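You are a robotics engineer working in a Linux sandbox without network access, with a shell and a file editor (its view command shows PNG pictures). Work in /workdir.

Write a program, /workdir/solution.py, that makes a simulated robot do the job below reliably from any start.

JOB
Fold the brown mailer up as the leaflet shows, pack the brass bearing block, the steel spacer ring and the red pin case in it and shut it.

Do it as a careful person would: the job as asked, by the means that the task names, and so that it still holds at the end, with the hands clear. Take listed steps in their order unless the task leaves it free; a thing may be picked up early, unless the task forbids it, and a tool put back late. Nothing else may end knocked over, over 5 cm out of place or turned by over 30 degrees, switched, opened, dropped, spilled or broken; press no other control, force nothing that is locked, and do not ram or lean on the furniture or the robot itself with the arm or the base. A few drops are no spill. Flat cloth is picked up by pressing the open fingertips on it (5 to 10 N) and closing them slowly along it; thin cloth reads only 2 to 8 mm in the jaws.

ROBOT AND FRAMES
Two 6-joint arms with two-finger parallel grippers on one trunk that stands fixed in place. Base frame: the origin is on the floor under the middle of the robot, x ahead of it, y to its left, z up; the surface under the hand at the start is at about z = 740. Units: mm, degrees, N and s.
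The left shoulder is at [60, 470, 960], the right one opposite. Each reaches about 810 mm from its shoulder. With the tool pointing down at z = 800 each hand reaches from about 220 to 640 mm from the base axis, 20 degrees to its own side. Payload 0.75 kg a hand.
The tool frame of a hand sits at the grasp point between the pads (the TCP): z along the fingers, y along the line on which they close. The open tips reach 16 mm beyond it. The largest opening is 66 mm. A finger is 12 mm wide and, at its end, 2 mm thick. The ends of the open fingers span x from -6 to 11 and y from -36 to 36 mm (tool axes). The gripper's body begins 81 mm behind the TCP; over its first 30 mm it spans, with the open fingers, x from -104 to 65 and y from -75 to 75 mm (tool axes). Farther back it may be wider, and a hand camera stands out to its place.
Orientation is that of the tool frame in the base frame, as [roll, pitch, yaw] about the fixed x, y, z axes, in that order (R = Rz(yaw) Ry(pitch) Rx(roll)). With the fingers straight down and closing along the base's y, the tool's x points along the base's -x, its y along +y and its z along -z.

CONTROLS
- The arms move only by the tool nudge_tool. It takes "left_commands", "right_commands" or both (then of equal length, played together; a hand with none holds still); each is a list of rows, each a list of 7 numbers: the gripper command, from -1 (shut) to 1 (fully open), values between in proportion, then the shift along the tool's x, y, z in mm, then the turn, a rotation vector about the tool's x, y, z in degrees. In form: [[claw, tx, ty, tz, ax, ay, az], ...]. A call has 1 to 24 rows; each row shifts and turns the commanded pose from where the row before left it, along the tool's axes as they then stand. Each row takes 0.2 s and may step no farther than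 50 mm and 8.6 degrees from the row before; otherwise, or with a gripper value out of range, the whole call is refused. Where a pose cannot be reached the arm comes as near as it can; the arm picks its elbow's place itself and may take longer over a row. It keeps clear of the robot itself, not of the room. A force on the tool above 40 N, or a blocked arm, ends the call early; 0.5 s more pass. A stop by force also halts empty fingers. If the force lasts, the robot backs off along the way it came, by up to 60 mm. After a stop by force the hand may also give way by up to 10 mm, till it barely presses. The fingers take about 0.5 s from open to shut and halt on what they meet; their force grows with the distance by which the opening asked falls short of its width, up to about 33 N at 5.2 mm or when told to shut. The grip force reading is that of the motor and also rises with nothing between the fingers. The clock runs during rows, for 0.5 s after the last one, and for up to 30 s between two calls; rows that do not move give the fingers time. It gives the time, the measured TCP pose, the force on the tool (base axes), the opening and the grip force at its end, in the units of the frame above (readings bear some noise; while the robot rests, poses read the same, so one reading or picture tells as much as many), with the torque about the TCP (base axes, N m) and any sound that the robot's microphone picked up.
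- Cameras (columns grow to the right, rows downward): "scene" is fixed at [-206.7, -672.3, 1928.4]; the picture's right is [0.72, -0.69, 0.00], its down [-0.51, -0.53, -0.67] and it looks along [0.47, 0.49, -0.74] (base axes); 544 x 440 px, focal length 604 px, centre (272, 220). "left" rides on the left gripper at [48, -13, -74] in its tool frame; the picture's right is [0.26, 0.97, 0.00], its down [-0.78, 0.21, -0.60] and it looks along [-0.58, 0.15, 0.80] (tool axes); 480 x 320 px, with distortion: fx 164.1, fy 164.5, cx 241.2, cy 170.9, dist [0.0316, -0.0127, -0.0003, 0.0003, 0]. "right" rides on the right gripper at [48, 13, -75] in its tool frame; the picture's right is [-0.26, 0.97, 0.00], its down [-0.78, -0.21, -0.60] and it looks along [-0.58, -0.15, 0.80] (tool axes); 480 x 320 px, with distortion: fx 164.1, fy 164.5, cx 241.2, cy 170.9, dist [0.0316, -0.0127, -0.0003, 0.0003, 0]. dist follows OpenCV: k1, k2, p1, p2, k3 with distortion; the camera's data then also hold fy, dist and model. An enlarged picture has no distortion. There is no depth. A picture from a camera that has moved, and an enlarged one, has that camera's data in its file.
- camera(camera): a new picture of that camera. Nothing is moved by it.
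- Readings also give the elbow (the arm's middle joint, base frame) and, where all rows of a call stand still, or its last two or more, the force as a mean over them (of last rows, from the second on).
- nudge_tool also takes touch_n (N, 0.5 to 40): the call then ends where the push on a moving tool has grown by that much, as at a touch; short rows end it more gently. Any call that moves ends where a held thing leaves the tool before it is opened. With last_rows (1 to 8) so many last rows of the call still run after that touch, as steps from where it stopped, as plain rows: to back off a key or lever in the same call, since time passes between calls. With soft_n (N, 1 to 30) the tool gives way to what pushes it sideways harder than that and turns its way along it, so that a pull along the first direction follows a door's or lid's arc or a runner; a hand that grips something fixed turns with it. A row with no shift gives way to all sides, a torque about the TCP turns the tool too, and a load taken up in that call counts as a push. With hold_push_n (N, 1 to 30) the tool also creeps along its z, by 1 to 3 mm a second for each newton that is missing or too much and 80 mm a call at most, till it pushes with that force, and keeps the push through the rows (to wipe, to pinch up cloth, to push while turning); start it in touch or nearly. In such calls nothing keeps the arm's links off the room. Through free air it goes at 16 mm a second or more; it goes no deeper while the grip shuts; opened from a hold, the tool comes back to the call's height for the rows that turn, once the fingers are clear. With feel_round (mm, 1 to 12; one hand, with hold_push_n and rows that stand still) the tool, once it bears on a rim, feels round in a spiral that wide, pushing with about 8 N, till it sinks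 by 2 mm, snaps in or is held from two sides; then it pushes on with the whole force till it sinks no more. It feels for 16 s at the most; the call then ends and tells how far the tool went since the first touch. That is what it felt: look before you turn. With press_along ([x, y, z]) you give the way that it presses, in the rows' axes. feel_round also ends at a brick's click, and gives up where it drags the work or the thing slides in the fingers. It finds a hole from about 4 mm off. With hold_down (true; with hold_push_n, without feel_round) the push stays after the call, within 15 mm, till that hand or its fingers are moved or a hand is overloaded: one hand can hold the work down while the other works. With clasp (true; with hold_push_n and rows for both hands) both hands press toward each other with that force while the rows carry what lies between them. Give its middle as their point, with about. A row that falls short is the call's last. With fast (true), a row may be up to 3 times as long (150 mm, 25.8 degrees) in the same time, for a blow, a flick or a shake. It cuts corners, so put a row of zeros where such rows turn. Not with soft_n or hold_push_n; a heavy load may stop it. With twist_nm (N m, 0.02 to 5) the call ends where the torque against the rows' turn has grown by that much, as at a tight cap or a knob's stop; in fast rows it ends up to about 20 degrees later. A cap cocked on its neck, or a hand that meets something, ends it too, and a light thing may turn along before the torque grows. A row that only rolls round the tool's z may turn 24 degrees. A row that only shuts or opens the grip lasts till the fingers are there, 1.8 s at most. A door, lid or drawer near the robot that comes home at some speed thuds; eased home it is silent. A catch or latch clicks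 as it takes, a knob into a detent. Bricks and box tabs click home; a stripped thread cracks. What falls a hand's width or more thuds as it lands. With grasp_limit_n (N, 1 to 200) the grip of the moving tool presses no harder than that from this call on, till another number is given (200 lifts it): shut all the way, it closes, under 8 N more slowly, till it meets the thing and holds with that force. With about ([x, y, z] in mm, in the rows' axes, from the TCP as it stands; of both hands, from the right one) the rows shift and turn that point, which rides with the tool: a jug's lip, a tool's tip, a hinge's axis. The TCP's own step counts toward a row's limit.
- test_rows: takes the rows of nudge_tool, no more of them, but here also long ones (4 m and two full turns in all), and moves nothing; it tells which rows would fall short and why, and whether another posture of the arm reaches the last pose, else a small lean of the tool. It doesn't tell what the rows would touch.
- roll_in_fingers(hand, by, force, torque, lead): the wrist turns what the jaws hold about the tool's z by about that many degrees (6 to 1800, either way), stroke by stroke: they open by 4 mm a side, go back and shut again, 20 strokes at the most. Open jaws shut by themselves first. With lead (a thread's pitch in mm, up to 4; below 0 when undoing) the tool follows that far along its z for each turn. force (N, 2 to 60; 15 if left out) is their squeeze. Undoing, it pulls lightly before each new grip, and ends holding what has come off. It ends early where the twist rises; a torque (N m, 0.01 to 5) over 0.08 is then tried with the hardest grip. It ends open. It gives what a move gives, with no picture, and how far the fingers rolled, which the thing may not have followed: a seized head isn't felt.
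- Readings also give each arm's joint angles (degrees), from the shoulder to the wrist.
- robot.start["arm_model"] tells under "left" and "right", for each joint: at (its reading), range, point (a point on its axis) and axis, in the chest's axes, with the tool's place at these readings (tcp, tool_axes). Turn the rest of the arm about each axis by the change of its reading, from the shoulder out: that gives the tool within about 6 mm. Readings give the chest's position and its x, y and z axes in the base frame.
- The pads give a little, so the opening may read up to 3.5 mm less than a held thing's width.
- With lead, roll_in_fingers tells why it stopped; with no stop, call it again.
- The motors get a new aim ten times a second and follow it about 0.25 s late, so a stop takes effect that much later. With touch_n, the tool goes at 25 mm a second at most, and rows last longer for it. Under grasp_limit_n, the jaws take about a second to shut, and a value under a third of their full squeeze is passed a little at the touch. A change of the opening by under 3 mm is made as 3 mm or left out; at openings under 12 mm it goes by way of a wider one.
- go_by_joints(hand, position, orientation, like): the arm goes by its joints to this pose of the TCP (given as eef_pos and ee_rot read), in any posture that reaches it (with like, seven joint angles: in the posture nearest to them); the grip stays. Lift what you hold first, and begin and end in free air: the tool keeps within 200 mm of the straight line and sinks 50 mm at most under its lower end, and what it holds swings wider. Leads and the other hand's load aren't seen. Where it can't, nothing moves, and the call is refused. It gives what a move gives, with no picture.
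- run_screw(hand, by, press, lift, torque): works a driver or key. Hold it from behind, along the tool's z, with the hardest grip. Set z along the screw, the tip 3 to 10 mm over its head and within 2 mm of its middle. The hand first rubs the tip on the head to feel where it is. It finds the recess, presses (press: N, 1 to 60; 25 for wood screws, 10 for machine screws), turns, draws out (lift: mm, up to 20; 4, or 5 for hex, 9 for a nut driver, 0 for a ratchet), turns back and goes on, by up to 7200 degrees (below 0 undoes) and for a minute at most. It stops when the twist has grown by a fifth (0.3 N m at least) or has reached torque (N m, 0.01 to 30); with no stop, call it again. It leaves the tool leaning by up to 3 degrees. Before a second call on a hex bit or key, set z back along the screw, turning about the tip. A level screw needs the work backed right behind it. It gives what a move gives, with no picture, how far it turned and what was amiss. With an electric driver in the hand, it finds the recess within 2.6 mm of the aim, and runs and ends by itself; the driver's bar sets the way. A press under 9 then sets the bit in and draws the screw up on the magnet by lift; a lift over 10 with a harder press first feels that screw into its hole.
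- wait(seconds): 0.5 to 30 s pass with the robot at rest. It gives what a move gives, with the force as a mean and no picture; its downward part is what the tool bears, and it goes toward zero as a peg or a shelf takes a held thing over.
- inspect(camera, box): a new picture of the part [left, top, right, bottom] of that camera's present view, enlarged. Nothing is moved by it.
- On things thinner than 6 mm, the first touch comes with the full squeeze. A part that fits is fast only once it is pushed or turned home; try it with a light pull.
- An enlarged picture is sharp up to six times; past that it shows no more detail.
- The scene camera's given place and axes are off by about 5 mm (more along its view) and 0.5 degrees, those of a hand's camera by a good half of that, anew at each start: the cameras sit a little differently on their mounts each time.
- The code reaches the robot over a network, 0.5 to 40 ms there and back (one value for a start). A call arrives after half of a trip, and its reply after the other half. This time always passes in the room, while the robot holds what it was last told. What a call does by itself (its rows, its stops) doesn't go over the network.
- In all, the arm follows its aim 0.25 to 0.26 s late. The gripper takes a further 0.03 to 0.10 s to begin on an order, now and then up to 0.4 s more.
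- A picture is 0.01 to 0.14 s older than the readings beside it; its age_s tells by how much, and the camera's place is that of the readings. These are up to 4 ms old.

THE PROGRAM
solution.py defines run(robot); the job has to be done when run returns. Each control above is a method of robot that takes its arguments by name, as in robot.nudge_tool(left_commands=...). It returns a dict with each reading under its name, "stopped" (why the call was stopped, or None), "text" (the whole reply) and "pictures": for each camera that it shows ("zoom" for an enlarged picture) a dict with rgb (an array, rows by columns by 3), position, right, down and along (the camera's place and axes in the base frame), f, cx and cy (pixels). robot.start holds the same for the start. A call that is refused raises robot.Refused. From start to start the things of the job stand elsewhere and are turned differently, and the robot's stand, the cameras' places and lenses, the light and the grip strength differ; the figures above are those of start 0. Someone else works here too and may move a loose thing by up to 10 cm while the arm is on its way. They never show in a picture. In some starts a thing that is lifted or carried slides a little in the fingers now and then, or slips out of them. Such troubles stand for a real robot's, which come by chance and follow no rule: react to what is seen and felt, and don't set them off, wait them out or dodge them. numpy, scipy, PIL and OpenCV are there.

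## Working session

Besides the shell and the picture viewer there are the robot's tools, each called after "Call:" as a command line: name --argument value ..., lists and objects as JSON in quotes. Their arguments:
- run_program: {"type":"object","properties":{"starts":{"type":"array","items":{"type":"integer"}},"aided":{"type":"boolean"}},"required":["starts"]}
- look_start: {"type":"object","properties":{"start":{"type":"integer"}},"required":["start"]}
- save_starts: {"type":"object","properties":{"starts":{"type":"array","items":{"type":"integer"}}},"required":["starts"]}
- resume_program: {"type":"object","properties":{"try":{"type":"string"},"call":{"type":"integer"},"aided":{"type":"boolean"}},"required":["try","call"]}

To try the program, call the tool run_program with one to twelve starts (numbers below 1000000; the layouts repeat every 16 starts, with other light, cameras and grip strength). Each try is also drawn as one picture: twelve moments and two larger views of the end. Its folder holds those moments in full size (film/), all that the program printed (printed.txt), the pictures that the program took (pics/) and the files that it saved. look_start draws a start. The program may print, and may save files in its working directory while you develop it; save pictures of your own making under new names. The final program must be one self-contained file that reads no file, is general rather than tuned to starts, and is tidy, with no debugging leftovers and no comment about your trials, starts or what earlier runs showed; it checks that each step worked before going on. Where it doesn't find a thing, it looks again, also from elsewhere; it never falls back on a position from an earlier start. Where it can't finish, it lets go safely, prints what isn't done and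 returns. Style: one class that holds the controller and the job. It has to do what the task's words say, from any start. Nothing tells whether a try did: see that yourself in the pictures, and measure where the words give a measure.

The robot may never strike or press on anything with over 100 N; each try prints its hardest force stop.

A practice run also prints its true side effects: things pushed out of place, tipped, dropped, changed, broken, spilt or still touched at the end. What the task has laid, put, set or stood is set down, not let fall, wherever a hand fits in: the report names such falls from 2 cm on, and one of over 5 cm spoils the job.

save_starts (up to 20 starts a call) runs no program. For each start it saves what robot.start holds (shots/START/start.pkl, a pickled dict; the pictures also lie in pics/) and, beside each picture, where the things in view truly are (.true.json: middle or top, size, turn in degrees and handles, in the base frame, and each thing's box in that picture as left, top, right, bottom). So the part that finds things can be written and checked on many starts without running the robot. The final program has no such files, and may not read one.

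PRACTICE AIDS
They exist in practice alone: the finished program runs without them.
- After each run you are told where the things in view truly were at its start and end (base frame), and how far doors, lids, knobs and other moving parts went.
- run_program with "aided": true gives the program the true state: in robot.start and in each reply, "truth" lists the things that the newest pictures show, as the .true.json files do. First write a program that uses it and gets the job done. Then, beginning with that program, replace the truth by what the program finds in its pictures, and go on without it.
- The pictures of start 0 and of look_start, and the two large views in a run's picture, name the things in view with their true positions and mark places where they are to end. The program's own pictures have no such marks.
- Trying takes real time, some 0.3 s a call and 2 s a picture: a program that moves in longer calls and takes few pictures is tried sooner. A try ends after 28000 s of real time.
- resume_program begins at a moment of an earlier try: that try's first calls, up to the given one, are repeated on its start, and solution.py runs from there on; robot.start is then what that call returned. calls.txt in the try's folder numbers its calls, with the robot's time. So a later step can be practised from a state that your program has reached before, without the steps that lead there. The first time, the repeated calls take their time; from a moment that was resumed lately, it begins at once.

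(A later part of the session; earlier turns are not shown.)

Call:
run_program --starts '[5,7,8,9,10,13,19,20,22,44,30,16]' --aided true

```text
start 5: the program ran to its end; ended at 740 s after 503 calls; force stops 0; side effects: none; picture: runs/058_start5/film.png
truly, at the start (base frame, mm): brown mailer middle [300.0, 20.0, 741.0], turned -103.0 degrees; brass bearing block middle [579.0, -313.0, 748.0], turned -106.0 degrees; brown mailer inside top [304.0, 19.0, 743.0], turned -103.0 degrees; steel spacer ring middle [508.0, 331.0, 748.0], turned 115.0 degrees; red pin case middle [579.0, 226.0, 749.0], turned 107.0 degrees; brown mailer left inner wall middle [349.0, 238.0, 741.0], turned to 0.0 degrees (shut 90.0, open 0.0); brown mailer left wall top middle [341.0, 200.0, 741.0], turned to 0.0 degrees (shut 90.0, open 0.0); brown mailer right back ear middle [369.0, -134.0, 741.0], turned to 0.0 degrees (shut 90.0, open 0.0); brown mailer left outer wall middle [332.0, 161.0, 741.0], turned to 0.0 degrees (shut 90.0, open 0.0); brown mailer right outer wall middle [268.0, -122.0, 741.0], turned to -0.0 degrees (shut 90.0, open 0.0); brown mailer left back ear middle [429.0, 129.0, 741.0], turned to 0.0 degrees (shut 90.0, open 0.0); brown mailer right wall top middle [259.0, -160.0, 741.0], turned to 0.0 degrees (shut 90.0, open 0.0); brown mailer right inner wall middle [250.0, -199.0, 741.0], turned to 0.0 degrees (shut 90.0, open 0.0); brown mailer back wall middle [400.0, -3.0, 741.0], turned to -0.0 degrees (shut 90.0, open 0.0); brown mailer right lid wing middle [472.0, -147.0, 741.0], turned to 0.0 degrees (shut 90.0, open 0.0); brown mailer left front ear middle [231.0, 174.0, 741.0], turned to -0.0 degrees (shut 90.0, open 0.0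)
truly, at the end (base frame, mm): brown mailer middle [308.0, -159.0, 741.0], turned -26.0 degrees; brass bearing block middle [461.0, -433.0, 748.0], turned -140.0 degrees; brown mailer inside top [310.0, -155.0, 743.0], turned -26.0 degrees; steel spacer ring middle [467.0, 436.0, 748.0], turned 134.0 degrees; red pin case middle [319.0, 432.0, 749.0], turned 140.0 degrees; brown mailer right inner wall middle [452.0, -231.0, 839.0], turned to 1.2 degrees (shut 90.0, open 0.0); brown mailer right lid wing middle [451.0, -150.0, 880.0], turned to -1.0 degrees (shut 90.0, open 0.0); brown mailer right wall top middle [449.0, -229.0, 800.0], turned to 34.4 degrees (shut 90.0, open 0.0); brown mailer right front ear middle [387.0, -239.0, 777.0], turned to 87.1 degrees (shut 90.0, open 0.0); brown mailer right outer wall middle [427.0, -218.0, 769.0], turned to 48.3 degrees (shut 90.0, open 0.0); brown mailer right back ear middle [421.0, -173.0, 778.0], turned to 85.3 degrees (shut 90.0, open 0.0); brown mailer tuck flap middle [341.0, -91.0, 977.0], turned to -1.2 degrees (shut 90.0, open 0.0); brown mailer lid middle [340.0, -95.0, 879.0], turned to -0.1 degrees (shut 90.0, open 0.0); brown mailer front wall middle [278.0, -218.0, 778.0], turned to 90.1 degrees (shut 90.0, open 0.0); brown mailer back wall middle [338.0, -98.0, 778.0], turned to 88.1 degrees (shut 90.0, open 0.0); brown mailer left wall top middle [214.0, -112.0, 815.0], turned to 85.2 degrees (shut 90.0, open 0.0)
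truly, parts that move: brown mailer left inner wall turns from 90 (shut) to 0 (open) degrees: 0 at the start, -0.1 to 111.3 on the way, 94.2 at the end; brown mailer left wall top turns from 90 (shut) to 0 (open) degrees: 0 at the start, -0.1 to 98.4 on the way, 85.2 at the end; brown mailer right back ear turns from 90 (shut) to 0 (open) degrees: 0 at the start, -1.1 to 133.3 on the way, 85.3 at the end; brown mailer left outer wall turns from 90 (shut) to 0 (open) degrees: 0 at the start, -0.2 to 90.4 on the way, 89.6 at the end; brown mailer right outer wall turns from 90 (shut) to 0 (open) degrees: -0 at the start, -0 to 90.4 on the way, 48.3 at the end; brown mailer left back ear turns from 90 (shut) to 0 (open) degrees: 0 at the start, -9.3 to 132.8 on the way, 89.6 at the end; brown mailer right wall top turns from 90 (shut) to 0 (open) degrees: 0 at the start, -0.1 to 64.4 on the way, 34.4 at the end; brown mailer right inner wall turns from 90 (shut) to 0 (open) degrees: 0 at the start, -0.1 to 12.3 on the way, 1.2 at the end

start 7: the program ran to its end; ended at 819 s after 546 calls; force stops 0; side effects: none; picture: runs/058_start7/film.png
truly, at the start (base frame, mm): brown mailer middle [273.0, -67.0, 741.0], turned -94.0 degrees; brass bearing block middle [398.0, -409.0, 748.0], turned -21.0 degrees; brown mailer inside top [277.0, -67.0, 743.0], turned -94.0 degrees; steel spacer ring middle [375.0, 348.0, 748.0], turned 83.0 degrees; red pin case middle [524.0, 370.0, 749.0], turned -155.0 degrees; brown mailer left inner wall middle [287.0, 157.0, 741.0], turned to 0.0 degrees (shut 90.0, open 0.0); brown mailer left wall top middle [285.0, 118.0, 741.0], turned to 0.0 degrees (shut 90.0, open 0.0); brown mailer left outer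 wall middle [282.0, 78.0, 741.0], turned to 0.0 degrees (shut 90.0, open 0.0); brown mailer left back ear middle [383.0, 61.0, 741.0], turned to 0.0 degrees (shut 90.0, open 0.0); brown mailer back wall middle [376.0, -73.0, 741.0], turned to -0.0 degrees (shut 90.0, open 0.0); brown mailer front wall middle [170.0, -60.0, 741.0], turned to 0.0 degrees (shut 90.0, open 0.0); brown mailer left front ear middle [180.0, 75.0, 741.0], turned to -0.0 degrees (shut 90.0, open 0.0); brown mailer right outer wall middle [263.0, -211.0, 741.0], turned to -0.0 degrees (shut 90.0, open 0.0); brown mailer right back ear middle [365.0, -208.0, 741.0], turned to 0.0 degrees (shut 90.0, open 0.0); brown mailer left lid wing middle [485.0, 44.0, 741.0], turned to 0.0 degrees (shut 90.0, open 0.0); brown mailer right front ear middle [162.0, -195.0, 741.0], turned to -0.0 degrees (shut 90.0, open 0.0)
truly, at the end (base frame, mm): brown mailer middle [466.0, 184.0, 741.0], turned -114.0 degrees; brass bearing block middle [398.0, -409.0, 748.0], turned -21.0 degrees; brown mailer inside top [469.0, 183.0, 743.0], turned -114.0 degrees; steel spacer ring middle [383.0, 432.0, 748.0], turned 103.0 degrees; red pin case middle [558.0, 432.0, 749.0], turned -41.0 degrees; brown mailer left lid wing middle [576.0, 271.0, 880.0], turned to 9.8 degrees (shut 90.0, open 0.0); brown mailer left wall top middle [509.0, 280.0, 815.0], turned to 83.5 degrees (shut 90.0, open 0.0); brown mailer left outer wall middle [511.0, 283.0, 778.0], turned to 89.6 degrees (shut 90.0, open 0.0); brown mailer left inner wall middle [508.0, 277.0, 779.0], turned to 95.9 degrees (shut 90.0, open 0.0); brown mailer tuck flap middle [531.0, 155.0, 977.0], turned to -1.1 degrees (shut 90.0, open 0.0); brown mailer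 lid middle [529.0, 156.0, 879.0], turned to 0.3 degrees (shut 90.0, open 0.0); brown mailer front wall middle [405.0, 212.0, 778.0], turned to 88.9 degrees (shut 90.0, open 0.0); brown mailer right lid wing middle [477.0, 43.0, 880.0], turned to 1.3 degrees (shut 90.0, open 0.0); brown mailer back wall middle [527.0, 157.0, 778.0], turned to 88.6 degrees (shut 90.0, open 0.0); brown mailer right inner wall middle [393.0, 23.0, 796.0], turned to 1.4 degrees (shut 90.0, open 0.0); brown mailer right wall top middle [391.0, 20.0, 757.0], turned to 83.9 degrees (shut 90.0, open 0.0)
truly, parts that move: brown mailer left inner wall turns from 90 (shut) to 0 (open) degrees: 0 at the start, 0 to 110.7 on the way, 95.9 at the end; brown mailer left wall top turns from 90 (shut) to 0 (open) degrees: 0 at the start, 0 to 98.3 on the way, 83.5 at the end; brown mailer left outer wall turns from 90 (shut) to 0 (open) degrees: 0 at the start, 0 to 90.4 on the way, 89.6 at the end; brown mailer left back ear turns from 90 (shut) to 0 (open) degrees: 0 at the start, -9.5 to 134.4 on the way, 89.6 at the end; brown mailer back wall turns from 90 (shut) to 0 (open) degrees: -0 at the start, -0 to 140.6 on the way, 88.6 at the end; brown mailer front wall turns from 90 (shut) to 0 (open) degrees: 0 at the start, 0 to 141.9 on the way, 88.9 at the end; brown mailer left front ear turns from 90 (shut) to 0 (open) degrees: -0 at the start, -14.2 to 139.6 on the way, 89.6 at the end; brown mailer right outer wall turns from 90 (shut) to 0 (open) degrees: -0 at the start, -0.2 to 90.3 on the way, 9.4 at the end

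start 8: the program ran to its end; ended at 938 s after 621 calls; force stops 0; side effects: none; picture: runs/058_start8/film.png
truly, at the start (base frame, mm): brown mailer middle [288.0, 120.0, 741.0], turned -124.0 degrees; brass bearing block middle [440.0, -244.0, 748.0], turned -80.0 degrees; brown mailer inside top [292.0, 117.0, 743.0], turned -124.0 degrees; steel spacer ring middle [519.0, 308.0, 748.0], turned -100.0 degrees; red pin case middle [529.0, 464.0, 749.0], turned -14.0 degrees; brown mailer left front ear middle [280.0, 288.0, 741.0], turned to -0.0 degrees (shut 90.0, open 0.0); brown mailer left wall top middle [392.0, 272.0, 741.0], turned to 0.0 degrees (shut 90.0, open 0.0); brown mailer left inner wall middle [414.0, 305.0, 741.0], turned to 0.0 degrees (shut 90.0, open 0.0); brown mailer left outer wall middle [370.0, 240.0, 741.0], turned to 0.0 degrees (shut 90.0, open 0.0); brown mailer right back ear middle [296.0, -49.0, 741.0], turned to 0.0 degrees (shut 90.0, open 0.0); brown mailer right outer wall middle [207.0, 0.0, 741.0], turned to -0.0 degrees (shut 90.0, open 0.0); brown mailer right wall top middle [184.0, -33.0, 741.0], turned to 0.0 degrees (shut 90.0, open 0.0); brown mailer left back ear middle [448.0, 174.0, 741.0], turned to 0.0 degrees (shut 90.0, open 0.0); brown mailer back wall middle [374.0, 62.0, 741.0], turned to -0.0 degrees (shut 90.0, open 0.0); brown mailer front wall middle [203.0, 177.0, 741.0], turned to 0.0 degrees (shut 90.0, open 0.0); brown mailer right inner wall middle [162.0, -66.0, 741.0], turned to 0.0 degrees (shut 90.0, open 0.0)
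truly, at the end (base frame, mm): brown mailer right wall top middle [445.0, -107.0, 815.0], turned to 87.6 degrees (shut 90.0, open 0.0); brown mailer left wall top middle [450.0, 103.0, 814.0], turned to 93.0 degrees (shut 90.0, open 0.0); brown mailer right outer wall middle [445.0, -110.0, 778.0], turned to 89.6 degrees (shut 90.0, open 0.0); brown mailer left outer wall middle [450.0, 107.0, 778.0], turned to 89.6 degrees (shut 90.0, open 0.0); brown mailer right lid wing middle [446.0, -99.0, 785.0], turned to 89.2 degrees (shut 90.0, open 0.0); brown mailer left lid wing middle [451.0, 96.0, 785.0], turned to 89.2 degrees (shut 90.0, open 0.0); brown mailer right inner wall middle [445.0, -103.0, 779.0], turned to 91.8 degrees (shut 90.0, open 0.0); brown mailer left inner wall middle [450.0, 100.0, 778.0], turned to 86.5 degrees (shut 90.0, open 0.0); brown mailer lid middle [448.0, -2.0, 812.0], turned to 91.0 degrees (shut 90.0, open 0.0); brown mailer back wall middle [514.0, -3.0, 778.0], turned to 91.0 degrees (shut 90.0, open 0.0); brown mailer front wall middle [381.0, 0.0, 778.0], turned to 89.3 degrees (shut 90.0, open 0.0); brown mailer tuck flap middle [384.0, 0.0, 777.0], turned to 88.7 degrees (shut 90.0, open 0.0); leaflet middle [747.0, 67.0, 873.0], turned -92.0 degrees
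truly, parts that move: brown mailer left front ear turns from 90 (shut) to 0 (open) degrees: -0 at the start, -19.4 to 138.6 on the way, 89.6 at the end; brown mailer left wall top turns from 90 (shut) to 0 (open) degrees: 0 at the start, 0 to 98.2 on the way, 93 at the end; brown mailer left inner wall turns from 90 (shut) to 0 (open) degrees: 0 at the start, 0 to 110.9 on the way, 86.5 at the end; brown mailer left outer wall turns from 90 (shut) to 0 (open) degrees: 0 at the start, 0 to 90.4 on the way, 89.6 at the end; brown mailer right back ear turns from 90 (shut) to 0 (open) degrees: 0 at the start, -1.2 to 136.3 on the way, 89.6 at the end; brown mailer right outer wall turns from 90 (shut) to 0 (open) degrees: -0 at the start, -0 to 90.4 on the way, 89.6 at the end; brown mailer right wall top turns from 90 (shut) to 0 (open) degrees: 0 at the start, 0 to 97.8 on the way, 87.6 at the end; brown mailer left back ear turns from 90 (shut) to 0 (open) degrees: 0 at the start, -7.7 to 138 on the way, 89.6 at the end

start 9: the program ran to its end; ended at 980 s after 649 calls; force stops 0; side effects: none; picture: runs/058_start9/film.png
truly, at the start (base frame, mm): brown mailer middle [239.0, 14.0, 741.0], turned -99.0 degrees; brass bearing block middle [422.0, -299.0, 748.0], turned -86.0 degrees; brown mailer inside top [243.0, 14.0, 743.0], turned -99.0 degrees; steel spacer ring middle [438.0, 245.0, 748.0], turned 109.0 degrees; red pin case middle [574.0, 275.0, 749.0], turned 143.0 degrees; brown mailer left back ear middle [360.0, 132.0, 741.0], turned to 0.0 degrees (shut 90.0, open 0.0); brown mailer left inner wall middle [273.0, 236.0, 741.0], turned to 0.0 degrees (shut 90.0, open 0.0); brown mailer left wall top middle [267.0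, 197.0, 741.0], turned to 0.0 degrees (shut 90.0, open 0.0); brown mailer left outer wall middle [261.0, 157.0, 741.0], turned to 0.0 degrees (shut 90.0, open 0.0); brown mailer left lid wing middle [461.0, 107.0, 741.0], turned to 0.0 degrees (shut 90.0, open 0.0); brown mailer left front ear middle [159.0, 163.0, 741.0], turned to -0.0 degrees (shut 90.0, open 0.0); brown mailer back wall middle [341.0, -1.0, 741.0], turned to -0.0 degrees (shut 90.0, open 0.0); brown mailer lid middle [441.0, -16.0, 741.0], turned to -0.0 degrees (shut 90.0, open 0.0); brown mailer right back ear middle [320.0, -135.0, 741.0], turned to 0.0 degrees (shut 90.0, open 0.0); brown mailer right outer wall middle [218.0, -129.0, 741.0], turned to -0.0 degrees (shut 90.0, open 0.0); brown mailer right wall top middle [212.0, -169.0, 741.0], turned to 0.0 degrees (shut 90.0, open 0.0)
truly, at the end (base frame, mm): brown mailer right wall top middle [454.0, -99.0, 814.0], turned to 93.9 degrees (shut 90.0, open 0.0); brown mailer left wall top middle [465.0, 111.0, 815.0], turned to 86.5 degrees (shut 90.0, open 0.0); brown mailer right outer wall middle [453.0, -103.0, 778.0], turned to 89.6 degrees (shut 90.0, open 0.0); brown mailer left outer wall middle [465.0, 114.0, 778.0], turned to 89.6 degrees (shut 90.0, open 0.0); brown mailer right lid wing middle [455.0, -92.0, 785.0], turned to 89.2 degrees (shut 90.0, open 0.0); brown mailer right inner wall middle [454.0, -96.0, 778.0], turned to 85.5 degrees (shut 90.0, open 0.0); brown mailer left lid wing middle [465.0, 103.0, 785.0], turned to 89.2 degrees (shut 90.0, open 0.0); brown mailer left inner wall middle [465.0, 107.0, 779.0], turned to 93.0 degrees (shut 90.0, open 0.0); brown mailer lid middle [460.0, 6.0, 812.0], turned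 to 91.0 degrees (shut 90.0, open 0.0); brown mailer front wall middle [392.0, 9.0, 778.0], turned to 89.3 degrees (shut 90.0, open 0.0); brown mailer tuck flap middle [396.0, 9.0, 777.0], turned to 88.7 degrees (shut 90.0, open 0.0); brown mailer back wall middle [525.0, 2.0, 778.0], turned to 91.0 degrees (shut 90.0, open 0.0); leaflet middle [749.0, 94.0, 873.0], turned -91.0 degrees
truly, parts that move: brown mailer left back ear turns from 90 (shut) to 0 (open) degrees: 0 at the start, -8.6 to 138.1 on the way, 89.6 at the end; brown mailer left inner wall turns from 90 (shut) to 0 (open) degrees: 0 at the start, 0 to 110.6 on the way, 93 at the end; brown mailer left wall top turns from 90 (shut) to 0 (open) degrees: 0 at the start, 0 to 97.8 on the way, 86.5 at the end; brown mailer left outer wall turns from 90 (shut) to 0 (open) degrees: 0 at the start, -0.3 to 90.4 on the way, 89.6 at the end; brown mailer left lid wing turns from 90 (shut) to 0 (open) degrees: 0 at the start, 0 to 113.2 on the way, 89.2 at the end; brown mailer left front ear turns from 90 (shut) to 0 (open) degrees: -0 at the start, -13.8 to 137.2 on the way, 89.6 at the end; brown mailer back wall turns from 90 (shut) to 0 (open) degrees: -0 at the start, -0 to 140.4 on the way, 91 at the end; brown mailer lid turns from 90 (shut) to 0 (open) degrees: -0 at the start, -2.5 to 91 on the way, 91 at the end

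start 10: the program ran to its end; ended at 735 s after 494 calls; force stops 0; side effects: none; picture: runs/058_start10/film.png
truly, at the start (base frame, mm): brown mailer middle [310.0, 34.0, 741.0], turned -126.0 degrees; brass bearing block middle [580.0, -323.0, 748.0], turned 9.0 degrees; brown mailer inside top [313.0, 32.0, 743.0], turned -126.0 degrees; steel spacer ring middle [387.0, 333.0, 748.0], turned 88.0 degrees; red pin case middle [594.0, 329.0, 749.0], turned -83.0 degrees; brown mailer left inner wall middle [440.0, 216.0, 741.0], turned to 0.0 degrees (shut 90.0, open 0.0); brown mailer left wall top middle [417.0, 184.0, 741.0], turned to 0.0 degrees (shut 90.0, open 0.0); brown mailer left front ear middle [306.0, 203.0, 741.0], turned to -0.0 degrees (shut 90.0, open 0.0); brown mailer right outer wall middle [225.0, -84.0, 741.0], turned to -0.0 degrees (shut 90.0, open 0.0); brown mailer right back ear middle [314.0, -135.0, 741.0], turned to 0.0 degrees (shut 90.0, open 0.0); brown mailer left outer wall middle [394.0, 152.0, 741.0], turned to 0.0 degrees (shut 90.0, open 0.0); brown mailer right wall top middle [202.0, -116.0, 741.0], turned to 0.0 degrees (shut 90.0, open 0.0); brown mailer back wall middle [393.0, -26.0, 741.0], turned to -0.0 degrees (shut 90.0, open 0.0); brown mailer right inner wall middle [179.0, -148.0, 741.0], turned to 0.0 degrees (shut 90.0, open 0.0); brown mailer right front ear middle [148.0, -17.0, 741.0], turned to -0.0 degrees (shut 90.0, open 0.0); brown mailer front wall middle [226.0, 94.0, 741.0], turned to 0.0 degrees (shut 90.0, open 0.0)
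truly, at the end (base frame, mm): brown mailer middle [454.0, 6.0, 741.0], turned -89.0 degrees; brass bearing block middle [474.0, -431.0, 748.0], turned -140.0 degrees; brown mailer inside top [458.0, 6.0, 743.0], turned -89.0 degrees; steel spacer ring middle [466.0, 441.0, 748.0], turned 108.0 degrees; red pin case middle [316.0, 440.0, 749.0], turned -39.0 degrees; brown mailer left lid wing middle [515.0, 131.0, 880.0], turned to 7.4 degrees (shut 90.0, open 0.0); brown mailer right lid wing middle [523.0, -118.0, 880.0], turned to -1.3 degrees (shut 90.0, open 0.0); brown mailer right inner wall middle [458.0, -213.0, 762.0], turned to -0.6 degrees (shut 90.0, open 0.0); brown mailer left wall top middle [453.0, 111.0, 815.0], turned to 83.5 degrees (shut 90.0, open 0.0); brown mailer right wall top middle [457.0, -178.0, 743.0], turned to 28.4 degrees (shut 90.0, open 0.0); brown mailer left outer wall middle [452.0, 114.0, 778.0], turned to 89.7 degrees (shut 90.0, open 0.0); brown mailer right front ear middle [415.0, -116.0, 777.0], turned to 57.4 degrees (shut 90.0, open 0.0); brown mailer left inner wall middle [453.0, 107.0, 779.0], turned to 95.9 degrees (shut 90.0, open 0.0); brown mailer right back ear middle [493.0, -105.0, 777.0], turned to 76.7 degrees (shut 90.0, open 0.0); brown mailer right outer wall middle [456.0, -139.0, 742.0], turned to 0.0 degrees (shut 90.0, open 0.0); brown mailer tuck flap middle [521.0, 7.0, 977.0], turned to -1.2 degrees (shut 90.0, open 0.0)
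truly, parts that move: brown mailer left inner wall turns from 90 (shut) to 0 (open) degrees: 0 at the start, 0 to 109.7 on the way, 95.9 at the end; brown mailer left wall top turns from 90 (shut) to 0 (open) degrees: 0 at the start, 0 to 96.4 on the way, 83.5 at the end; brown mailer left front ear turns from 90 (shut) to 0 (open) degrees: -0 at the start, -9.6 to 138.7 on the way, 89.6 at the end; brown mailer right outer wall turns from 90 (shut) to 0 (open) degrees: -0 at the start, -0 to 2.5 on the way, 0 at the end; brown mailer right back ear turns from 90 (shut) to 0 (open) degrees: 0 at the start, -1.1 to 132.7 on the way, 76.7 at the end; brown mailer left outer wall turns from 90 (shut) to 0 (open) degrees: 0 at the start, 0 to 90.4 on the way, 89.7 at the end; brown mailer right wall top turns from 90 (shut) to 0 (open) degrees: 0 at the start, 0 to 28.7 on the way, 28.4 at the end; brown mailer back wall turns from 90 (shut) to 0 (open) degrees: -0 at the start, -0 to 140.1 on the way, 89.9 at the end

start 13: the program ran to its end; ended at 825 s after 547 calls; force stops 0; side effects: sample box right inner is still touched; picture: runs/058_start13/film.png
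truly, at the start (base frame, mm): brown mailer middle [296.0, 87.0, 741.0], turned -106.0 degrees; brass bearing block middle [647.0, -284.0, 748.0], turned 22.0 degrees; brown mailer inside top [300.0, 86.0, 743.0], turned -106.0 degrees; steel spacer ring middle [267.0, 323.0, 748.0], turned -50.0 degrees; red pin case middle [517.0, 284.0, 749.0], turned 82.0 degrees; brown mailer right outer wall middle [257.0, -52.0, 741.0], turned to -0.0 degrees (shut 90.0, open 0.0); brown mailer right wall top middle [247.0, -91.0, 741.0], turned to 0.0 degrees (shut 90.0, open 0.0); brown mailer right back ear middle [358.0, -70.0, 741.0], turned to 0.0 degrees (shut 90.0, open 0.0); brown mailer left inner wall middle [357.0, 303.0, 741.0], turned to 0.0 degrees (shut 90.0, open 0.0); brown mailer left wall top middle [346.0, 266.0, 741.0], turned to 0.0 degrees (shut 90.0, open 0.0); brown mailer left outer wall middle [335.0, 227.0, 741.0], turned to 0.0 degrees (shut 90.0, open 0.0); brown mailer right inner wall middle [236.0, -128.0, 741.0], turned to 0.0 degrees (shut 90.0, open 0.0); brown mailer right front ear middle [162.0, -15.0, 741.0], turned to -0.0 degrees (shut 90.0, open 0.0); brown mailer back wall middle [396.0, 60.0, 741.0], turned to -0.0 degrees (shut 90.0, open 0.0); brown mailer left front ear middle [235.0, 245.0, 741.0], turned to -0.0 degrees (shut 90.0, open 0.0); brown mailer left back ear middle [431.0, 190.0, 741.0], turned to 0.0 degrees (shut 90.0, open 0.0)
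truly, at the end (base frame, mm): brown mailer middle [475.0, 197.0, 741.0], turned -114.0 degrees; brass bearing block middle [464.0, -437.0, 748.0], turned 39.0 degrees; brown mailer inside top [479.0, 195.0, 743.0], turned -114.0 degrees; steel spacer ring middle [465.0, 436.0, 748.0], turned -10.0 degrees; red pin case middle [317.0, 435.0, 749.0], turned 140.0 degrees; brown mailer right inner wall middle [416.0, 67.0, 835.0], turned to 1.9 degrees (shut 90.0, open 0.0); brown mailer right wall top middle [410.0, 54.0, 798.0], turned to 61.8 degrees (shut 90.0, open 0.0); brown mailer right outer wall middle [420.0, 76.0, 768.0], turned to 47.0 degrees (shut 90.0, open 0.0); brown mailer right front ear middle [397.0, 115.0, 777.0], turned to 85.7 degrees (shut 90.0, open 0.0); brown mailer right back ear middle [465.0, 84.0, 778.0], turned to 84.9 degrees (shut 90.0, open 0.0); brown mailer left wall top middle [518.0, 293.0, 815.0], turned to 84.0 degrees (shut 90.0, open 0.0); brown mailer right lid wing middle [489.0, 54.0, 880.0], turned to -0.8 degrees (shut 90.0, open 0.0); brown mailer left inner wall middle [517.0, 289.0, 779.0], turned to 95.4 degrees (shut 90.0, open 0.0); brown mailer left lid wing middle [587.0, 283.0, 880.0], turned to 10.0 degrees (shut 90.0, open 0.0); brown mailer left outer wall middle [520.0, 296.0, 778.0], turned to 89.6 degrees (shut 90.0, open 0.0); brown mailer left back ear middle [553.0, 277.0, 778.0], turned to 89.6 degrees (shut 90.0, open 0.0)
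truly, parts that move: brown mailer right outer wall turns from 90 (shut) to 0 (open) degrees: -0 at the start, -0.2 to 90.3 on the way, 47 at the end; brown mailer right wall top turns from 90 (shut) to 0 (open) degrees: 0 at the start, 0 to 86.5 on the way, 61.8 at the end; brown mailer right back ear turns from 90 (shut) to 0 (open) degrees: 0 at the start, -1 to 138.8 on the way, 84.9 at the end; brown mailer left inner wall turns from 90 (shut) to 0 (open) degrees: 0 at the start, -0.1 to 110.2 on the way, 95.4 at the end; brown mailer left wall top turns from 90 (shut) to 0 (open) degrees: 0 at the start, 0 to 98.7 on the way, 84 at the end; brown mailer left outer wall turns from 90 (shut) to 0 (open) degrees: 0 at the start, 0 to 90.4 on the way, 89.6 at the end; brown mailer right inner wall turns from 90 (shut) to 0 (open) degrees: 0 at the start, -1.4 to 12.2 on the way, 1.9 at the end; brown mailer right front ear turns from 90 (shut) to 0 (open) degrees: -0 at the start, -11.6 to 137.4 on the way, 85.7 at the end

start 19: the program ran to its end; ended at 358 s after 252 calls; force stops 0; side effects: none; picture: runs/058_start19/film.png
truly, at the start (base frame, mm): brown mailer middle [302.0, -67.0, 741.0], turned -84.0 degrees; brass bearing block middle [427.0, -286.0, 748.0], turned -148.0 degrees; brown mailer inside top [306.0, -67.0, 743.0], turned -84.0 degrees; steel spacer ring middle [440.0, 223.0, 748.0], turned -63.0 degrees; red pin case middle [658.0, 313.0, 749.0], turned 143.0 degrees; brown mailer right outer wall middle [317.0, -211.0, 741.0], turned to -0.0 degrees (shut 90.0, open 0.0); brown mailer left inner wall middle [278.0, 156.0, 741.0], turned to 0.0 degrees (shut 90.0, open 0.0); brown mailer left back ear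 middle [388.0, 78.0, 741.0], turned to 0.0 degrees (shut 90.0, open 0.0); brown mailer right back ear middle [417.0, -190.0, 741.0], turned to 0.0 degrees (shut 90.0, open 0.0); brown mailer left wall top middle [282.0, 117.0, 741.0], turned to 0.0 degrees (shut 90.0, open 0.0); brown mailer right wall top middle [322.0, -251.0, 741.0], turned to 0.0 degrees (shut 90.0, open 0.0); brown mailer back wall middle [404.0, -56.0, 741.0], turned to -0.0 degrees (shut 90.0, open 0.0); brown mailer left outer wall middle [286.0, 77.0, 741.0], turned to 0.0 degrees (shut 90.0, open 0.0); brown mailer right front ear middle [215.0, -212.0, 741.0], turned to -0.0 degrees (shut 90.0, open 0.0); brown mailer front wall middle [200.0, -78.0, 741.0], turned to 0.0 degrees (shut 90.0, open 0.0); brown mailer right inner wall middle [326.0, -290.0, 741.0], turned to 0.0 degrees (shut 90.0, open 0.0)
truly, at the end (base frame, mm): brown mailer middle [247.0, -41.0, 741.0], turned -95.0 degrees; brass bearing block middle [476.0, -433.0, 748.0], turned -141.0 degrees; brown mailer inside top [251.0, -41.0, 743.0], turned -95.0 degrees; steel spacer ring middle [460.0, 442.0, 748.0], turned -43.0 degrees; red pin case middle [307.0, 438.0, 749.0], turned 141.0 degrees; brown mailer right lid wing middle [397.0, -179.0, 843.0], turned to -1.3 degrees (shut 90.0, open 0.0); brown mailer right back ear middle [326.0, -183.0, 767.0], turned to -1.4 degrees (shut 90.0, open 0.0); brown mailer left lid wing middle [402.0, 62.0, 857.0], turned to 49.1 degrees (shut 90.0, open 0.0); brown mailer left inner wall middle [267.0, 183.0, 742.0], turned to 0.5 degrees (shut 90.0, open 0.0); brown mailer right inner wall middle [228.0, -264.0, 742.0], turned to -0.0 degrees (shut 90.0, open 0.0); brown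 mailer left wall top middle [263.0, 144.0, 742.0], turned to 0.5 degrees (shut 90.0, open 0.0); brown mailer right wall top middle [231.0, -225.0, 742.0], turned to 0.1 degrees (shut 90.0, open 0.0); brown mailer left back ear middle [349.0, 86.0, 767.0], turned to 0.4 degrees (shut 90.0, open 0.0); brown mailer right outer wall middle [235.0, -185.0, 742.0], turned to 0.0 degrees (shut 90.0, open 0.0); brown mailer left outer wall middle [260.0, 104.0, 741.0], turned to -0.0 degrees (shut 90.0, open 0.0); brown mailer tuck flap middle [472.0, -60.0, 915.0], turned to -0.0 degrees (shut 90.0, open 0.0)
truly, parts that move: brown mailer right outer wall turns from 90 (shut) to 0 (open) degrees: -0 at the start, -0 to 1.6 on the way, 0 at the end; brown mailer left inner wall turns from 90 (shut) to 0 (open) degrees: 0 at the start, 0 to 0.6 on the way, 0.5 at the end; brown mailer left back ear turns from 90 (shut) to 0 (open) degrees: 0 at the start, 0 to 0.4 on the way, 0.4 at the end; brown mailer right back ear turns from 90 (shut) to 0 (open) degrees: 0 at the start, -1.4 to 0.6 on the way, -1.4 at the end; brown mailer left wall top turns from 90 (shut) to 0 (open) degrees: 0 at the start, 0 to 0.7 on the way, 0.5 at the end; brown mailer right wall top turns from 90 (shut) to 0 (open) degrees: 0 at the start, -0.2 to 0.1 on the way, 0.1 at the end; brown mailer back wall turns from 90 (shut) to 0 (open) degrees: -0 at the start, -0 to 107.9 on the way, 47.1 at the end; brown mailer left outer wall turns from 90 (shut) to 0 (open) degrees: 0 at the start, 0 to 0.4 on the way, -0 at the end

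start 20: the program ran to its end; ended at 969 s after 644 calls; force stops 0; side effects: none; picture: runs/058_start20/film.png
truly, at the start (base frame, mm): brown mailer middle [270.0, 2.0, 741.0], turned -77.0 degrees; brass bearing block middle [349.0, -355.0, 748.0], turned 102.0 degrees; brown mailer inside top [274.0, 3.0, 743.0], turned -77.0 degrees; steel spacer ring middle [420.0, 278.0, 748.0], turned -100.0 degrees; red pin case middle [428.0, 399.0, 749.0], turned 162.0 degrees; brown mailer right outer wall middle [303.0, -139.0, 741.0], turned to -0.0 degrees (shut 90.0, open 0.0); brown mailer left back ear middle [337.0, 157.0, 741.0], turned to 0.0 degrees (shut 90.0, open 0.0); brown mailer right wall top middle [313.0, -178.0, 741.0], turned to 0.0 degrees (shut 90.0, open 0.0); brown mailer right front ear middle [202.0, -153.0, 741.0], turned to -0.0 degrees (shut 90.0, open 0.0); brown mailer left lid wing middle [441.0, 170.0, 741.0], turned to 0.0 degrees (shut 90.0, open 0.0); brown mailer right back ear middle [400.0, -106.0, 741.0], turned to 0.0 degrees (shut 90.0, open 0.0); brown mailer front wall middle [170.0, -22.0, 741.0], turned to 0.0 degrees (shut 90.0, open 0.0); brown mailer right inner wall middle [322.0, -216.0, 741.0], turned to 0.0 degrees (shut 90.0, open 0.0); brown mailer left wall top middle [227.0, 182.0, 741.0], turned to 0.0 degrees (shut 90.0, open 0.0); brown mailer left outer wall middle [236.0, 143.0, 741.0], turned to 0.0 degrees (shut 90.0, open 0.0); brown mailer left inner wall middle [218.0, 220.0, 741.0], turned to 0.0 degrees (shut 90.0, open 0.0)
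truly, at the end (base frame, mm): brown mailer left wall top middle [457.0, 112.0, 815.0], turned to 86.8 degrees (shut 90.0, open 0.0); brown mailer right wall top middle [451.0, -98.0, 814.0], turned to 93.8 degrees (shut 90.0, open 0.0); brown mailer left outer wall middle [457.0, 116.0, 778.0], turned to 89.6 degrees (shut 90.0, open 0.0); brown mailer right outer wall middle [451.0, -101.0, 778.0], turned to 89.6 degrees (shut 90.0, open 0.0); brown mailer left lid wing middle [457.0, 105.0, 785.0], turned to 89.2 degrees (shut 90.0, open 0.0); brown mailer left inner wall middle [457.0, 109.0, 779.0], turned to 92.7 degrees (shut 90.0, open 0.0); brown mailer right lid wing middle [452.0, -90.0, 785.0], turned to 89.2 degrees (shut 90.0, open 0.0); brown mailer right inner wall middle [451.0, -94.0, 778.0], turned to 85.6 degrees (shut 90.0, open 0.0); brown mailer lid middle [454.0, 7.0, 812.0], turned to 91.0 degrees (shut 90.0, open 0.0); brown mailer front wall middle [387.0, 9.0, 778.0], turned to 89.3 degrees (shut 90.0, open 0.0); brown mailer tuck flap middle [390.0, 9.0, 777.0], turned to 88.7 degrees (shut 90.0, open 0.0); brown mailer back wall middle [520.0, 5.0, 778.0], turned to 91.0 degrees (shut 90.0, open 0.0); leaflet middle [750.0, -31.0, 873.0], turned -91.0 degrees
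truly, parts that move: brown mailer right outer wall turns from 90 (shut) to 0 (open) degrees: -0 at the start, -0.3 to 90.4 on the way, 89.6 at the end; brown mailer left back ear turns from 90 (shut) to 0 (open) degrees: 0 at the start, -7.1 to 131.5 on the way, 89.6 at the end; brown mailer right wall top turns from 90 (shut) to 0 (open) degrees: 0 at the start, -0.1 to 98.2 on the way, 93.8 at the end; brown mailer right front ear turns from 90 (shut) to 0 (open) degrees: -0 at the start, -14.3 to 140.2 on the way, 89.6 at the end; brown mailer left lid wing turns from 90 (shut) to 0 (open) degrees: 0 at the start, 0 to 112.2 on the way, 89.2 at the end; brown mailer right back ear turns from 90 (shut) to 0 (open) degrees: 0 at the start, -1.1 to 140.6 on the way, 89.6 at the end; brown mailer front wall turns from 90 (shut) to 0 (open) degrees: 0 at the start, 0 to 142 on the way, 89.3 at the end; brown mailer right inner wall turns from 90 (shut) to 0 (open) degrees: 0 at the start, -0.1 to 110.5 on the way, 85.6 at the end

start 22: the program ran to its end; ended at 954 s after 640 calls; force stops 0; side effects: none; picture: runs/058_start22/film.png
truly, at the start (base frame, mm): brown mailer middle [290.0, 65.0, 741.0], turned -74.0 degrees; brass bearing block middle [598.0, -228.0, 748.0], turned -108.0 degrees; brown mailer inside top [294.0, 66.0, 743.0], turned -74.0 degrees; steel spacer ring middle [516.0, 303.0, 748.0], turned 52.0 degrees; red pin case middle [330.0, 385.0, 749.0], turned -169.0 degrees; brown mailer left lid wing middle [452.0, 242.0, 741.0], turned to 0.0 degrees (shut 90.0, open 0.0); brown mailer left back ear middle [350.0, 223.0, 741.0], turned to 0.0 degrees (shut 90.0, open 0.0); brown mailer right outer wall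 middle [331.0, -75.0, 741.0], turned to -0.0 degrees (shut 90.0, open 0.0); brown mailer right wall top middle [342.0, -113.0, 741.0], turned to 0.0 degrees (shut 90.0, open 0.0); brown mailer right inner wall middle [353.0, -151.0, 741.0], turned to 0.0 degrees (shut 90.0, open 0.0); brown mailer right back ear middle [426.0, -37.0, 741.0], turned to 0.0 degrees (shut 90.0, open 0.0); brown mailer right front ear middle [231.0, -94.0, 741.0], turned to -0.0 degrees (shut 90.0, open 0.0); brown mailer lid middle [487.0, 122.0, 741.0], turned to -0.0 degrees (shut 90.0, open 0.0); brown mailer left wall top middle [239.0, 242.0, 741.0], turned to 0.0 degrees (shut 90.0, open 0.0); brown mailer left inner wall middle [228.0, 280.0, 741.0], turned to 0.0 degrees (shut 90.0, open 0.0); brown mailer left outer wall middle [250.0, 204.0, 741.0], turned to 0.0 degrees (shut 90.0, open 0.0)
truly, at the end (base frame, mm): brown mailer left wall top middle [452.0, 116.0, 815.0], turned to 89.9 degrees (shut 90.0, open 0.0); brown mailer right wall top middle [463.0, -94.0, 815.0], turned to 87.6 degrees (shut 90.0, open 0.0); brown mailer left outer wall middle [452.0, 119.0, 778.0], turned to 89.6 degrees (shut 90.0, open 0.0); brown mailer left lid wing middle [453.0, 108.0, 785.0], turned to 89.2 degrees (shut 90.0, open 0.0); brown mailer left inner wall middle [452.0, 112.0, 779.0], turned to 89.6 degrees (shut 90.0, open 0.0); brown mailer right outer wall middle [463.0, -97.0, 778.0], turned to 89.6 degrees (shut 90.0, open 0.0); brown mailer right lid wing middle [463.0, -86.0, 785.0], turned to 89.2 degrees (shut 90.0, open 0.0); brown mailer right inner wall middle [462.0, -90.0, 779.0], turned to 91.8 degrees (shut 90.0, open 0.0); brown mailer lid middle [457.0,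 11.0, 812.0], turned to 91.0 degrees (shut 90.0, open 0.0); brown mailer back wall middle [523.0, 14.0, 778.0], turned to 91.0 degrees (shut 90.0, open 0.0); brown mailer tuck flap middle [393.0, 8.0, 777.0], turned to 88.7 degrees (shut 90.0, open 0.0); brown mailer front wall middle [390.0, 8.0, 778.0], turned to 89.3 degrees (shut 90.0, open 0.0); leaflet middle [752.0, 49.0, 873.0], turned -91.0 degrees
truly, parts that move: brown mailer left lid wing turns from 90 (shut) to 0 (open) degrees: 0 at the start, 0 to 114.4 on the way, 89.2 at the end; brown mailer left back ear turns from 90 (shut) to 0 (open) degrees: 0 at the start, -8.5 to 133.8 on the way, 89.6 at the end; brown mailer right outer wall turns from 90 (shut) to 0 (open) degrees: -0 at the start, -0 to 90.4 on the way, 89.6 at the end; brown mailer right wall top turns from 90 (shut) to 0 (open) degrees: 0 at the start, 0 to 98.1 on the way, 87.6 at the end; brown mailer right inner wall turns from 90 (shut) to 0 (open) degrees: 0 at the start, 0 to 117 on the way, 91.8 at the end; brown mailer right back ear turns from 90 (shut) to 0 (open) degrees: 0 at the start, -1.1 to 136.3 on the way, 89.6 at the end; brown mailer right front ear turns from 90 (shut) to 0 (open) degrees: -0 at the start, -18.5 to 137.5 on the way, 89.6 at the end; brown mailer lid turns from 90 (shut) to 0 (open) degrees: -0 at the start, -2.1 to 91 on the way, 91 at the end

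start 44: the program ran to its end; ended at 787 s after 507 calls; force stops 0; side effects: none; picture: runs/058_start44/film.png
truly, at the start (base frame, mm): brown mailer middle [288.0, 14.0, 741.0], turned -64.0 degrees; brass bearing block middle [637.0, -364.0, 748.0], turned 38.0 degrees; brown mailer inside top [292.0, 16.0, 743.0], turned -64.0 degrees; steel spacer ring middle [700.0, 220.0, 748.0], turned 75.0 degrees; red pin case middle [548.0, 296.0, 749.0], turned 180.0 degrees; brown mailer left back ear middle [321.0, 180.0, 741.0], turned to 0.0 degrees (shut 90.0, open 0.0); brown mailer left lid wing middle [419.0, 216.0, 741.0], turned to 0.0 degrees (shut 90.0, open 0.0); brown mailer left outer wall middle [225.0, 145.0, 741.0], turned to 0.0 degrees (shut 90.0, open 0.0); brown mailer back wall middle [381.0, 59.0, 741.0], turned to -0.0 degrees (shut 90.0, open 0.0); brown mailer lid middle [473.0, 103.0, 741.0], turned to -0.0 degrees (shut 90.0, open 0.0); brown mailer left wall top middle [208.0, 181.0, 741.0], turned to 0.0 degrees (shut 90.0, open 0.0); brown mailer left inner wall middle [191.0, 216.0, 741.0], turned to 0.0 degrees (shut 90.0, open 0.0); brown mailer right front ear middle [255.0, -151.0, 741.0], turned to -0.0 degrees (shut 90.0, open 0.0); brown mailer right outer wall middle [351.0, -116.0, 741.0], turned to -0.0 degrees (shut 90.0, open 0.0); brown mailer front wall middle [196.0, -30.0, 741.0], turned to 0.0 degrees (shut 90.0, open 0.0); brown mailer right wall top middle [368.0, -152.0, 741.0], turned to 0.0 degrees (shut 90.0, open 0.0)
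truly, at the end (base frame, mm): brown mailer middle [423.0, -7.0, 741.0], turned -93.0 degrees; brass bearing block middle [467.0, -438.0, 748.0], turned 40.0 degrees; brown mailer inside top [427.0, -7.0, 743.0], turned -93.0 degrees; steel spacer ring middle [474.0, 436.0, 748.0], turned 75.0 degrees; red pin case middle [317.0, 436.0, 749.0], turned -40.0 degrees; brown mailer right lid wing middle [507.0, -137.0, 877.0], turned to -1.0 degrees (shut 90.0, open 0.0); brown mailer left lid wing middle [516.0, 112.0, 877.0], turned to 9.4 degrees (shut 90.0, open 0.0); brown mailer left inner wall middle [432.0, 159.0, 796.0], turned to 65.5 degrees (shut 90.0, open 0.0); brown mailer left wall top middle [433.0, 174.0, 762.0], turned to 39.0 degrees (shut 90.0, open 0.0); brown mailer right inner wall middle [410.0, -231.0, 742.0], turned to -0.0 degrees (shut 90.0, open 0.0); brown mailer right wall top middle [412.0, -192.0, 742.0], turned to -0.0 degrees (shut 90.0, open 0.0); brown mailer right back ear middle [465.0, -122.0, 784.0], turned to 75.6 degrees (shut 90.0, open 0.0); brown mailer left back ear middle [479.0, 104.0, 784.0], turned to 71.7 degrees (shut 90.0, open 0.0); brown mailer left outer wall middle [431.0, 137.0, 750.0], turned to 13.8 degrees (shut 90.0, open 0.0); brown mailer right outer wall middle [415.0, -152.0, 742.0], turned to 0.1 degrees (shut 90.0, open 0.0); brown mailer right front ear middle [370.0, -115.0, 783.0], turned to 78.7 degrees (shut 90.0, open 0.0)
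truly, parts that move: brown mailer left back ear turns from 90 (shut) to 0 (open) degrees: 0 at the start, -9.1 to 123.8 on the way, 71.7 at the end; brown mailer left lid wing turns from 90 (shut) to 0 (open) degrees: 0 at the start, 0 to 29.7 on the way, 9.4 at the end; brown mailer left outer wall turns from 90 (shut) to 0 (open) degrees: 0 at the start, 0 to 90.6 on the way, 13.8 at the end; brown mailer back wall turns from 90 (shut) to 0 (open) degrees: -0 at the start, -0 to 140.4 on the way, 72.8 at the end; brown mailer lid turns from 90 (shut) to 0 (open) degrees: -0 at the start, -1.8 to 29.9 on the way, 14.7 at the end; brown mailer left wall top turns from 90 (shut) to 0 (open) degrees: 0 at the start, 0 to 80.9 on the way, 39 at the end; brown mailer left inner wall turns from 90 (shut) to 0 (open) degrees: 0 at the start, 0 to 119.4 on the way, 65.5 at the end; brown mailer right front ear turns from 90 (shut) to 0 (open) degrees: -0 at the start, -10.7 to 138.5 on the way, 78.7 at the end

start 30: the program ran to its end; ended at 841 s after 544 calls; force stops 0; side effects: none; picture: runs/058_start30/film.png
truly, at the start (base frame, mm): brown mailer middle [320.0, -9.0, 741.0], turned -92.0 degrees; brass bearing block middle [547.0, -320.0, 748.0], turned 101.0 degrees; brown mailer inside top [324.0, -9.0, 743.0], turned -92.0 degrees; steel spacer ring middle [512.0, 187.0, 748.0], turned -93.0 degrees; red pin case middle [531.0, 311.0, 749.0], turned 82.0 degrees; brown mailer left back ear middle [426.0, 123.0, 741.0], turned to 0.0 degrees (shut 90.0, open 0.0); brown mailer left outer wall middle [325.0, 136.0, 741.0], turned to 0.0 degrees (shut 90.0, open 0.0); brown mailer left wall top middle [326.0, 176.0, 741.0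], turned to 0.0 degrees (shut 90.0, open 0.0); brown mailer left inner wall middle [327.0, 215.0, 741.0], turned to 0.0 degrees (shut 90.0, open 0.0); brown mailer left lid wing middle [529.0, 109.0, 741.0], turned to 0.0 degrees (shut 90.0, open 0.0); brown mailer left front ear middle [223.0, 129.0, 741.0], turned to -0.0 degrees (shut 90.0, open 0.0); brown mailer back wall middle [423.0, -12.0, 741.0], turned to -0.0 degrees (shut 90.0, open 0.0); brown mailer right outer wall middle [316.0, -154.0, 741.0], turned to -0.0 degrees (shut 90.0, open 0.0); brown mailer right wall top middle [315.0, -194.0, 741.0], turned to 0.0 degrees (shut 90.0, open 0.0); brown mailer right inner wall middle [314.0, -233.0, 741.0], turned to 0.0 degrees (shut 90.0, open 0.0); brown mailer right back ear middle [418.0, -147.0, 741.0], turned to 0.0 degrees (shut 90.0, open 0.0)
truly, at the end (base frame, mm): brown mailer middle [465.0, 187.0, 741.0], turned -112.0 degrees; brass bearing block middle [470.0, -436.0, 748.0], turned 40.0 degrees; brown mailer inside top [469.0, 185.0, 743.0], turned -112.0 degrees; steel spacer ring middle [465.0, 438.0, 748.0], turned -73.0 degrees; red pin case middle [318.0, 435.0, 749.0], turned 140.0 degrees; brown mailer left lid wing middle [574.0, 277.0, 880.0], turned to 9.0 degrees (shut 90.0, open 0.0); brown mailer left wall top middle [505.0, 284.0, 815.0], turned to 82.8 degrees (shut 90.0, open 0.0); brown mailer left front ear middle [471.0, 298.0, 777.0], turned to 89.6 degrees (shut 90.0, open 0.0); brown mailer left outer wall middle [506.0, 287.0, 778.0], turned to 89.7 degrees (shut 90.0, open 0.0); brown mailer left inner wall middle [503.0, 281.0, 779.0], turned to 96.6 degrees (shut 90.0, open 0.0); brown mailer tuck flap middle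 [534.0, 159.0, 977.0], turned to -1.1 degrees (shut 90.0, open 0.0); brown mailer left back ear middle [540.0, 270.0, 778.0], turned to 89.6 degrees (shut 90.0, open 0.0); brown mailer lid middle [531.0, 160.0, 879.0], turned to 0.1 degrees (shut 90.0, open 0.0); brown mailer front wall middle [403.0, 212.0, 778.0], turned to 89.3 degrees (shut 90.0, open 0.0); brown mailer right lid wing middle [485.0, 44.0, 880.0], turned to -1.1 degrees (shut 90.0, open 0.0); brown mailer back wall middle [528.0, 161.0, 778.0], turned to 88.1 degrees (shut 90.0, open 0.0)
truly, parts that move: brown mailer left back ear turns from 90 (shut) to 0 (open) degrees: 0 at the start, -8.9 to 132.7 on the way, 89.6 at the end; brown mailer left outer wall turns from 90 (shut) to 0 (open) degrees: 0 at the start, 0 to 90.5 on the way, 89.7 at the end; brown mailer left wall top turns from 90 (shut) to 0 (open) degrees: 0 at the start, 0 to 98.4 on the way, 82.8 at the end; brown mailer left inner wall turns from 90 (shut) to 0 (open) degrees: 0 at the start, 0 to 110.3 on the way, 96.6 at the end; brown mailer left lid wing turns from 90 (shut) to 0 (open) degrees: 0 at the start, 0 to 32.9 on the way, 9 at the end; brown mailer left front ear turns from 90 (shut) to 0 (open) degrees: -0 at the start, -9.5 to 137.4 on the way, 89.6 at the end; brown mailer back wall turns from 90 (shut) to 0 (open) degrees: -0 at the start, -0 to 140.3 on the way, 88.1 at the end; brown mailer right outer wall turns from 90 (shut) to 0 (open) degrees: -0 at the start, -0.1 to 90.3 on the way, 7.1 at the end

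start 16: the program ran to its end; ended at 917 s after 608 calls; force stops 0; side effects: none; picture: runs/058_start16/film.png
truly, at the start (base frame, mm): brown mailer middle [324.0, 143.0, 741.0], turned -124.0 degrees; brass bearing block middle [541.0, -389.0, 748.0], turned 105.0 degrees; brown mailer inside top [327.0, 141.0, 743.0], turned -124.0 degrees; steel spacer ring middle [658.0, 450.0, 748.0], turned 159.0 degrees; red pin case middle [645.0, 238.0, 749.0], turned -63.0 degrees; brown mailer left outer wall middle [406.0, 263.0, 741.0], turned to 0.0 degrees (shut 90.0, open 0.0); brown mailer left wall top middle [428.0, 296.0, 741.0], turned to 0.0 degrees (shut 90.0, open 0.0); brown mailer left front ear middle [316.0, 312.0, 741.0], turned to -0.0 degrees (shut 90.0, open 0.0); brown mailer left inner wall middle [450.0, 328.0, 741.0], turned to 0.0 degrees (shut 90.0, open 0.0); brown mailer right back ear middle [331.0, -26.0, 741.0], turned to 0.0 degrees (shut 90.0, open 0.0); brown mailer right wall top middle [219.0, -9.0, 741.0], turned to 0.0 degrees (shut 90.0, open 0.0); brown mailer right inner wall middle [197.0, -42.0, 741.0], turned to 0.0 degrees (shut 90.0, open 0.0); brown mailer right outer wall middle [242.0, 23.0, 741.0], turned to -0.0 degrees (shut 90.0, open 0.0); brown mailer left back ear middle [484.0, 197.0, 741.0], turned to 0.0 degrees (shut 90.0, open 0.0); brown mailer right lid wing middle [423.0, -76.0, 741.0], turned to 0.0 degrees (shut 90.0, open 0.0); brown mailer front wall middle [239.0, 201.0, 741.0], turned to 0.0 degrees (shut 90.0, open 0.0)
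truly, at the end (base frame, mm): brown mailer left wall top middle [449.0, 110.0, 815.0], turned to 87.9 degrees (shut 90.0, open 0.0); brown mailer right wall top middle [451.0, -100.0, 815.0], turned to 83.8 degrees (shut 90.0, open 0.0); brown mailer left outer wall middle [449.0, 114.0, 778.0], turned to 89.6 degrees (shut 90.0, open 0.0); brown mailer left lid wing middle [450.0, 103.0, 785.0], turned to 89.2 degrees (shut 90.0, open 0.0); brown mailer left inner wall middle [450.0, 107.0, 779.0], turned to 91.5 degrees (shut 90.0, open 0.0); brown mailer right outer wall middle [451.0, -103.0, 778.0], turned to 89.7 degrees (shut 90.0, open 0.0); brown mailer right lid wing middle [451.0, -92.0, 785.0], turned to 89.2 degrees (shut 90.0, open 0.0); brown mailer right inner wall middle [451.0, -96.0, 779.0], turned to 95.6 degrees (shut 90.0, open 0.0); brown mailer lid middle [450.0, 5.0, 812.0], turned to 91.0 degrees (shut 90.0, open 0.0); brown mailer back wall middle [516.0, 6.0, 778.0], turned to 91.0 degrees (shut 90.0, open 0.0); brown mailer tuck flap middle [386.0, 5.0, 777.0], turned to 88.7 degrees (shut 90.0, open 0.0); brown mailer front wall middle [383.0, 5.0, 778.0], turned to 89.3 degrees (shut 90.0, open 0.0); leaflet middle [798.0, 75.0, 873.0], turned -91.0 degrees
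truly, parts that move: brown mailer left outer wall turns from 90 (shut) to 0 (open) degrees: 0 at the start, 0 to 90.4 on the way, 89.6 at the end; brown mailer left wall top turns from 90 (shut) to 0 (open) degrees: 0 at the start, 0 to 97.5 on the way, 87.9 at the end; brown mailer left front ear turns from 90 (shut) to 0 (open) degrees: -0 at the start, -9.1 to 137.4 on the way, 89.6 at the end; brown mailer left inner wall turns from 90 (shut) to 0 (open) degrees: 0 at the start, 0 to 110.4 on the way, 91.5 at the end; brown mailer right back ear turns from 90 (shut) to 0 (open) degrees: 0 at the start, -1 to 136.7 on the way, 89.6 at the end; brown mailer right wall top turns from 90 (shut) to 0 (open) degrees: 0 at the start, 0 to 98.5 on the way, 83.8 at the end; brown mailer right inner wall turns from 90 (shut) to 0 (open) degrees: 0 at the start, 0 to 110.2 on the way, 95.6 at the end; brown mailer right outer wall turns from 90 (shut) to 0 (open) degrees: -0 at the start, -0 to 90.4 on the way, 89.7 at the end
```

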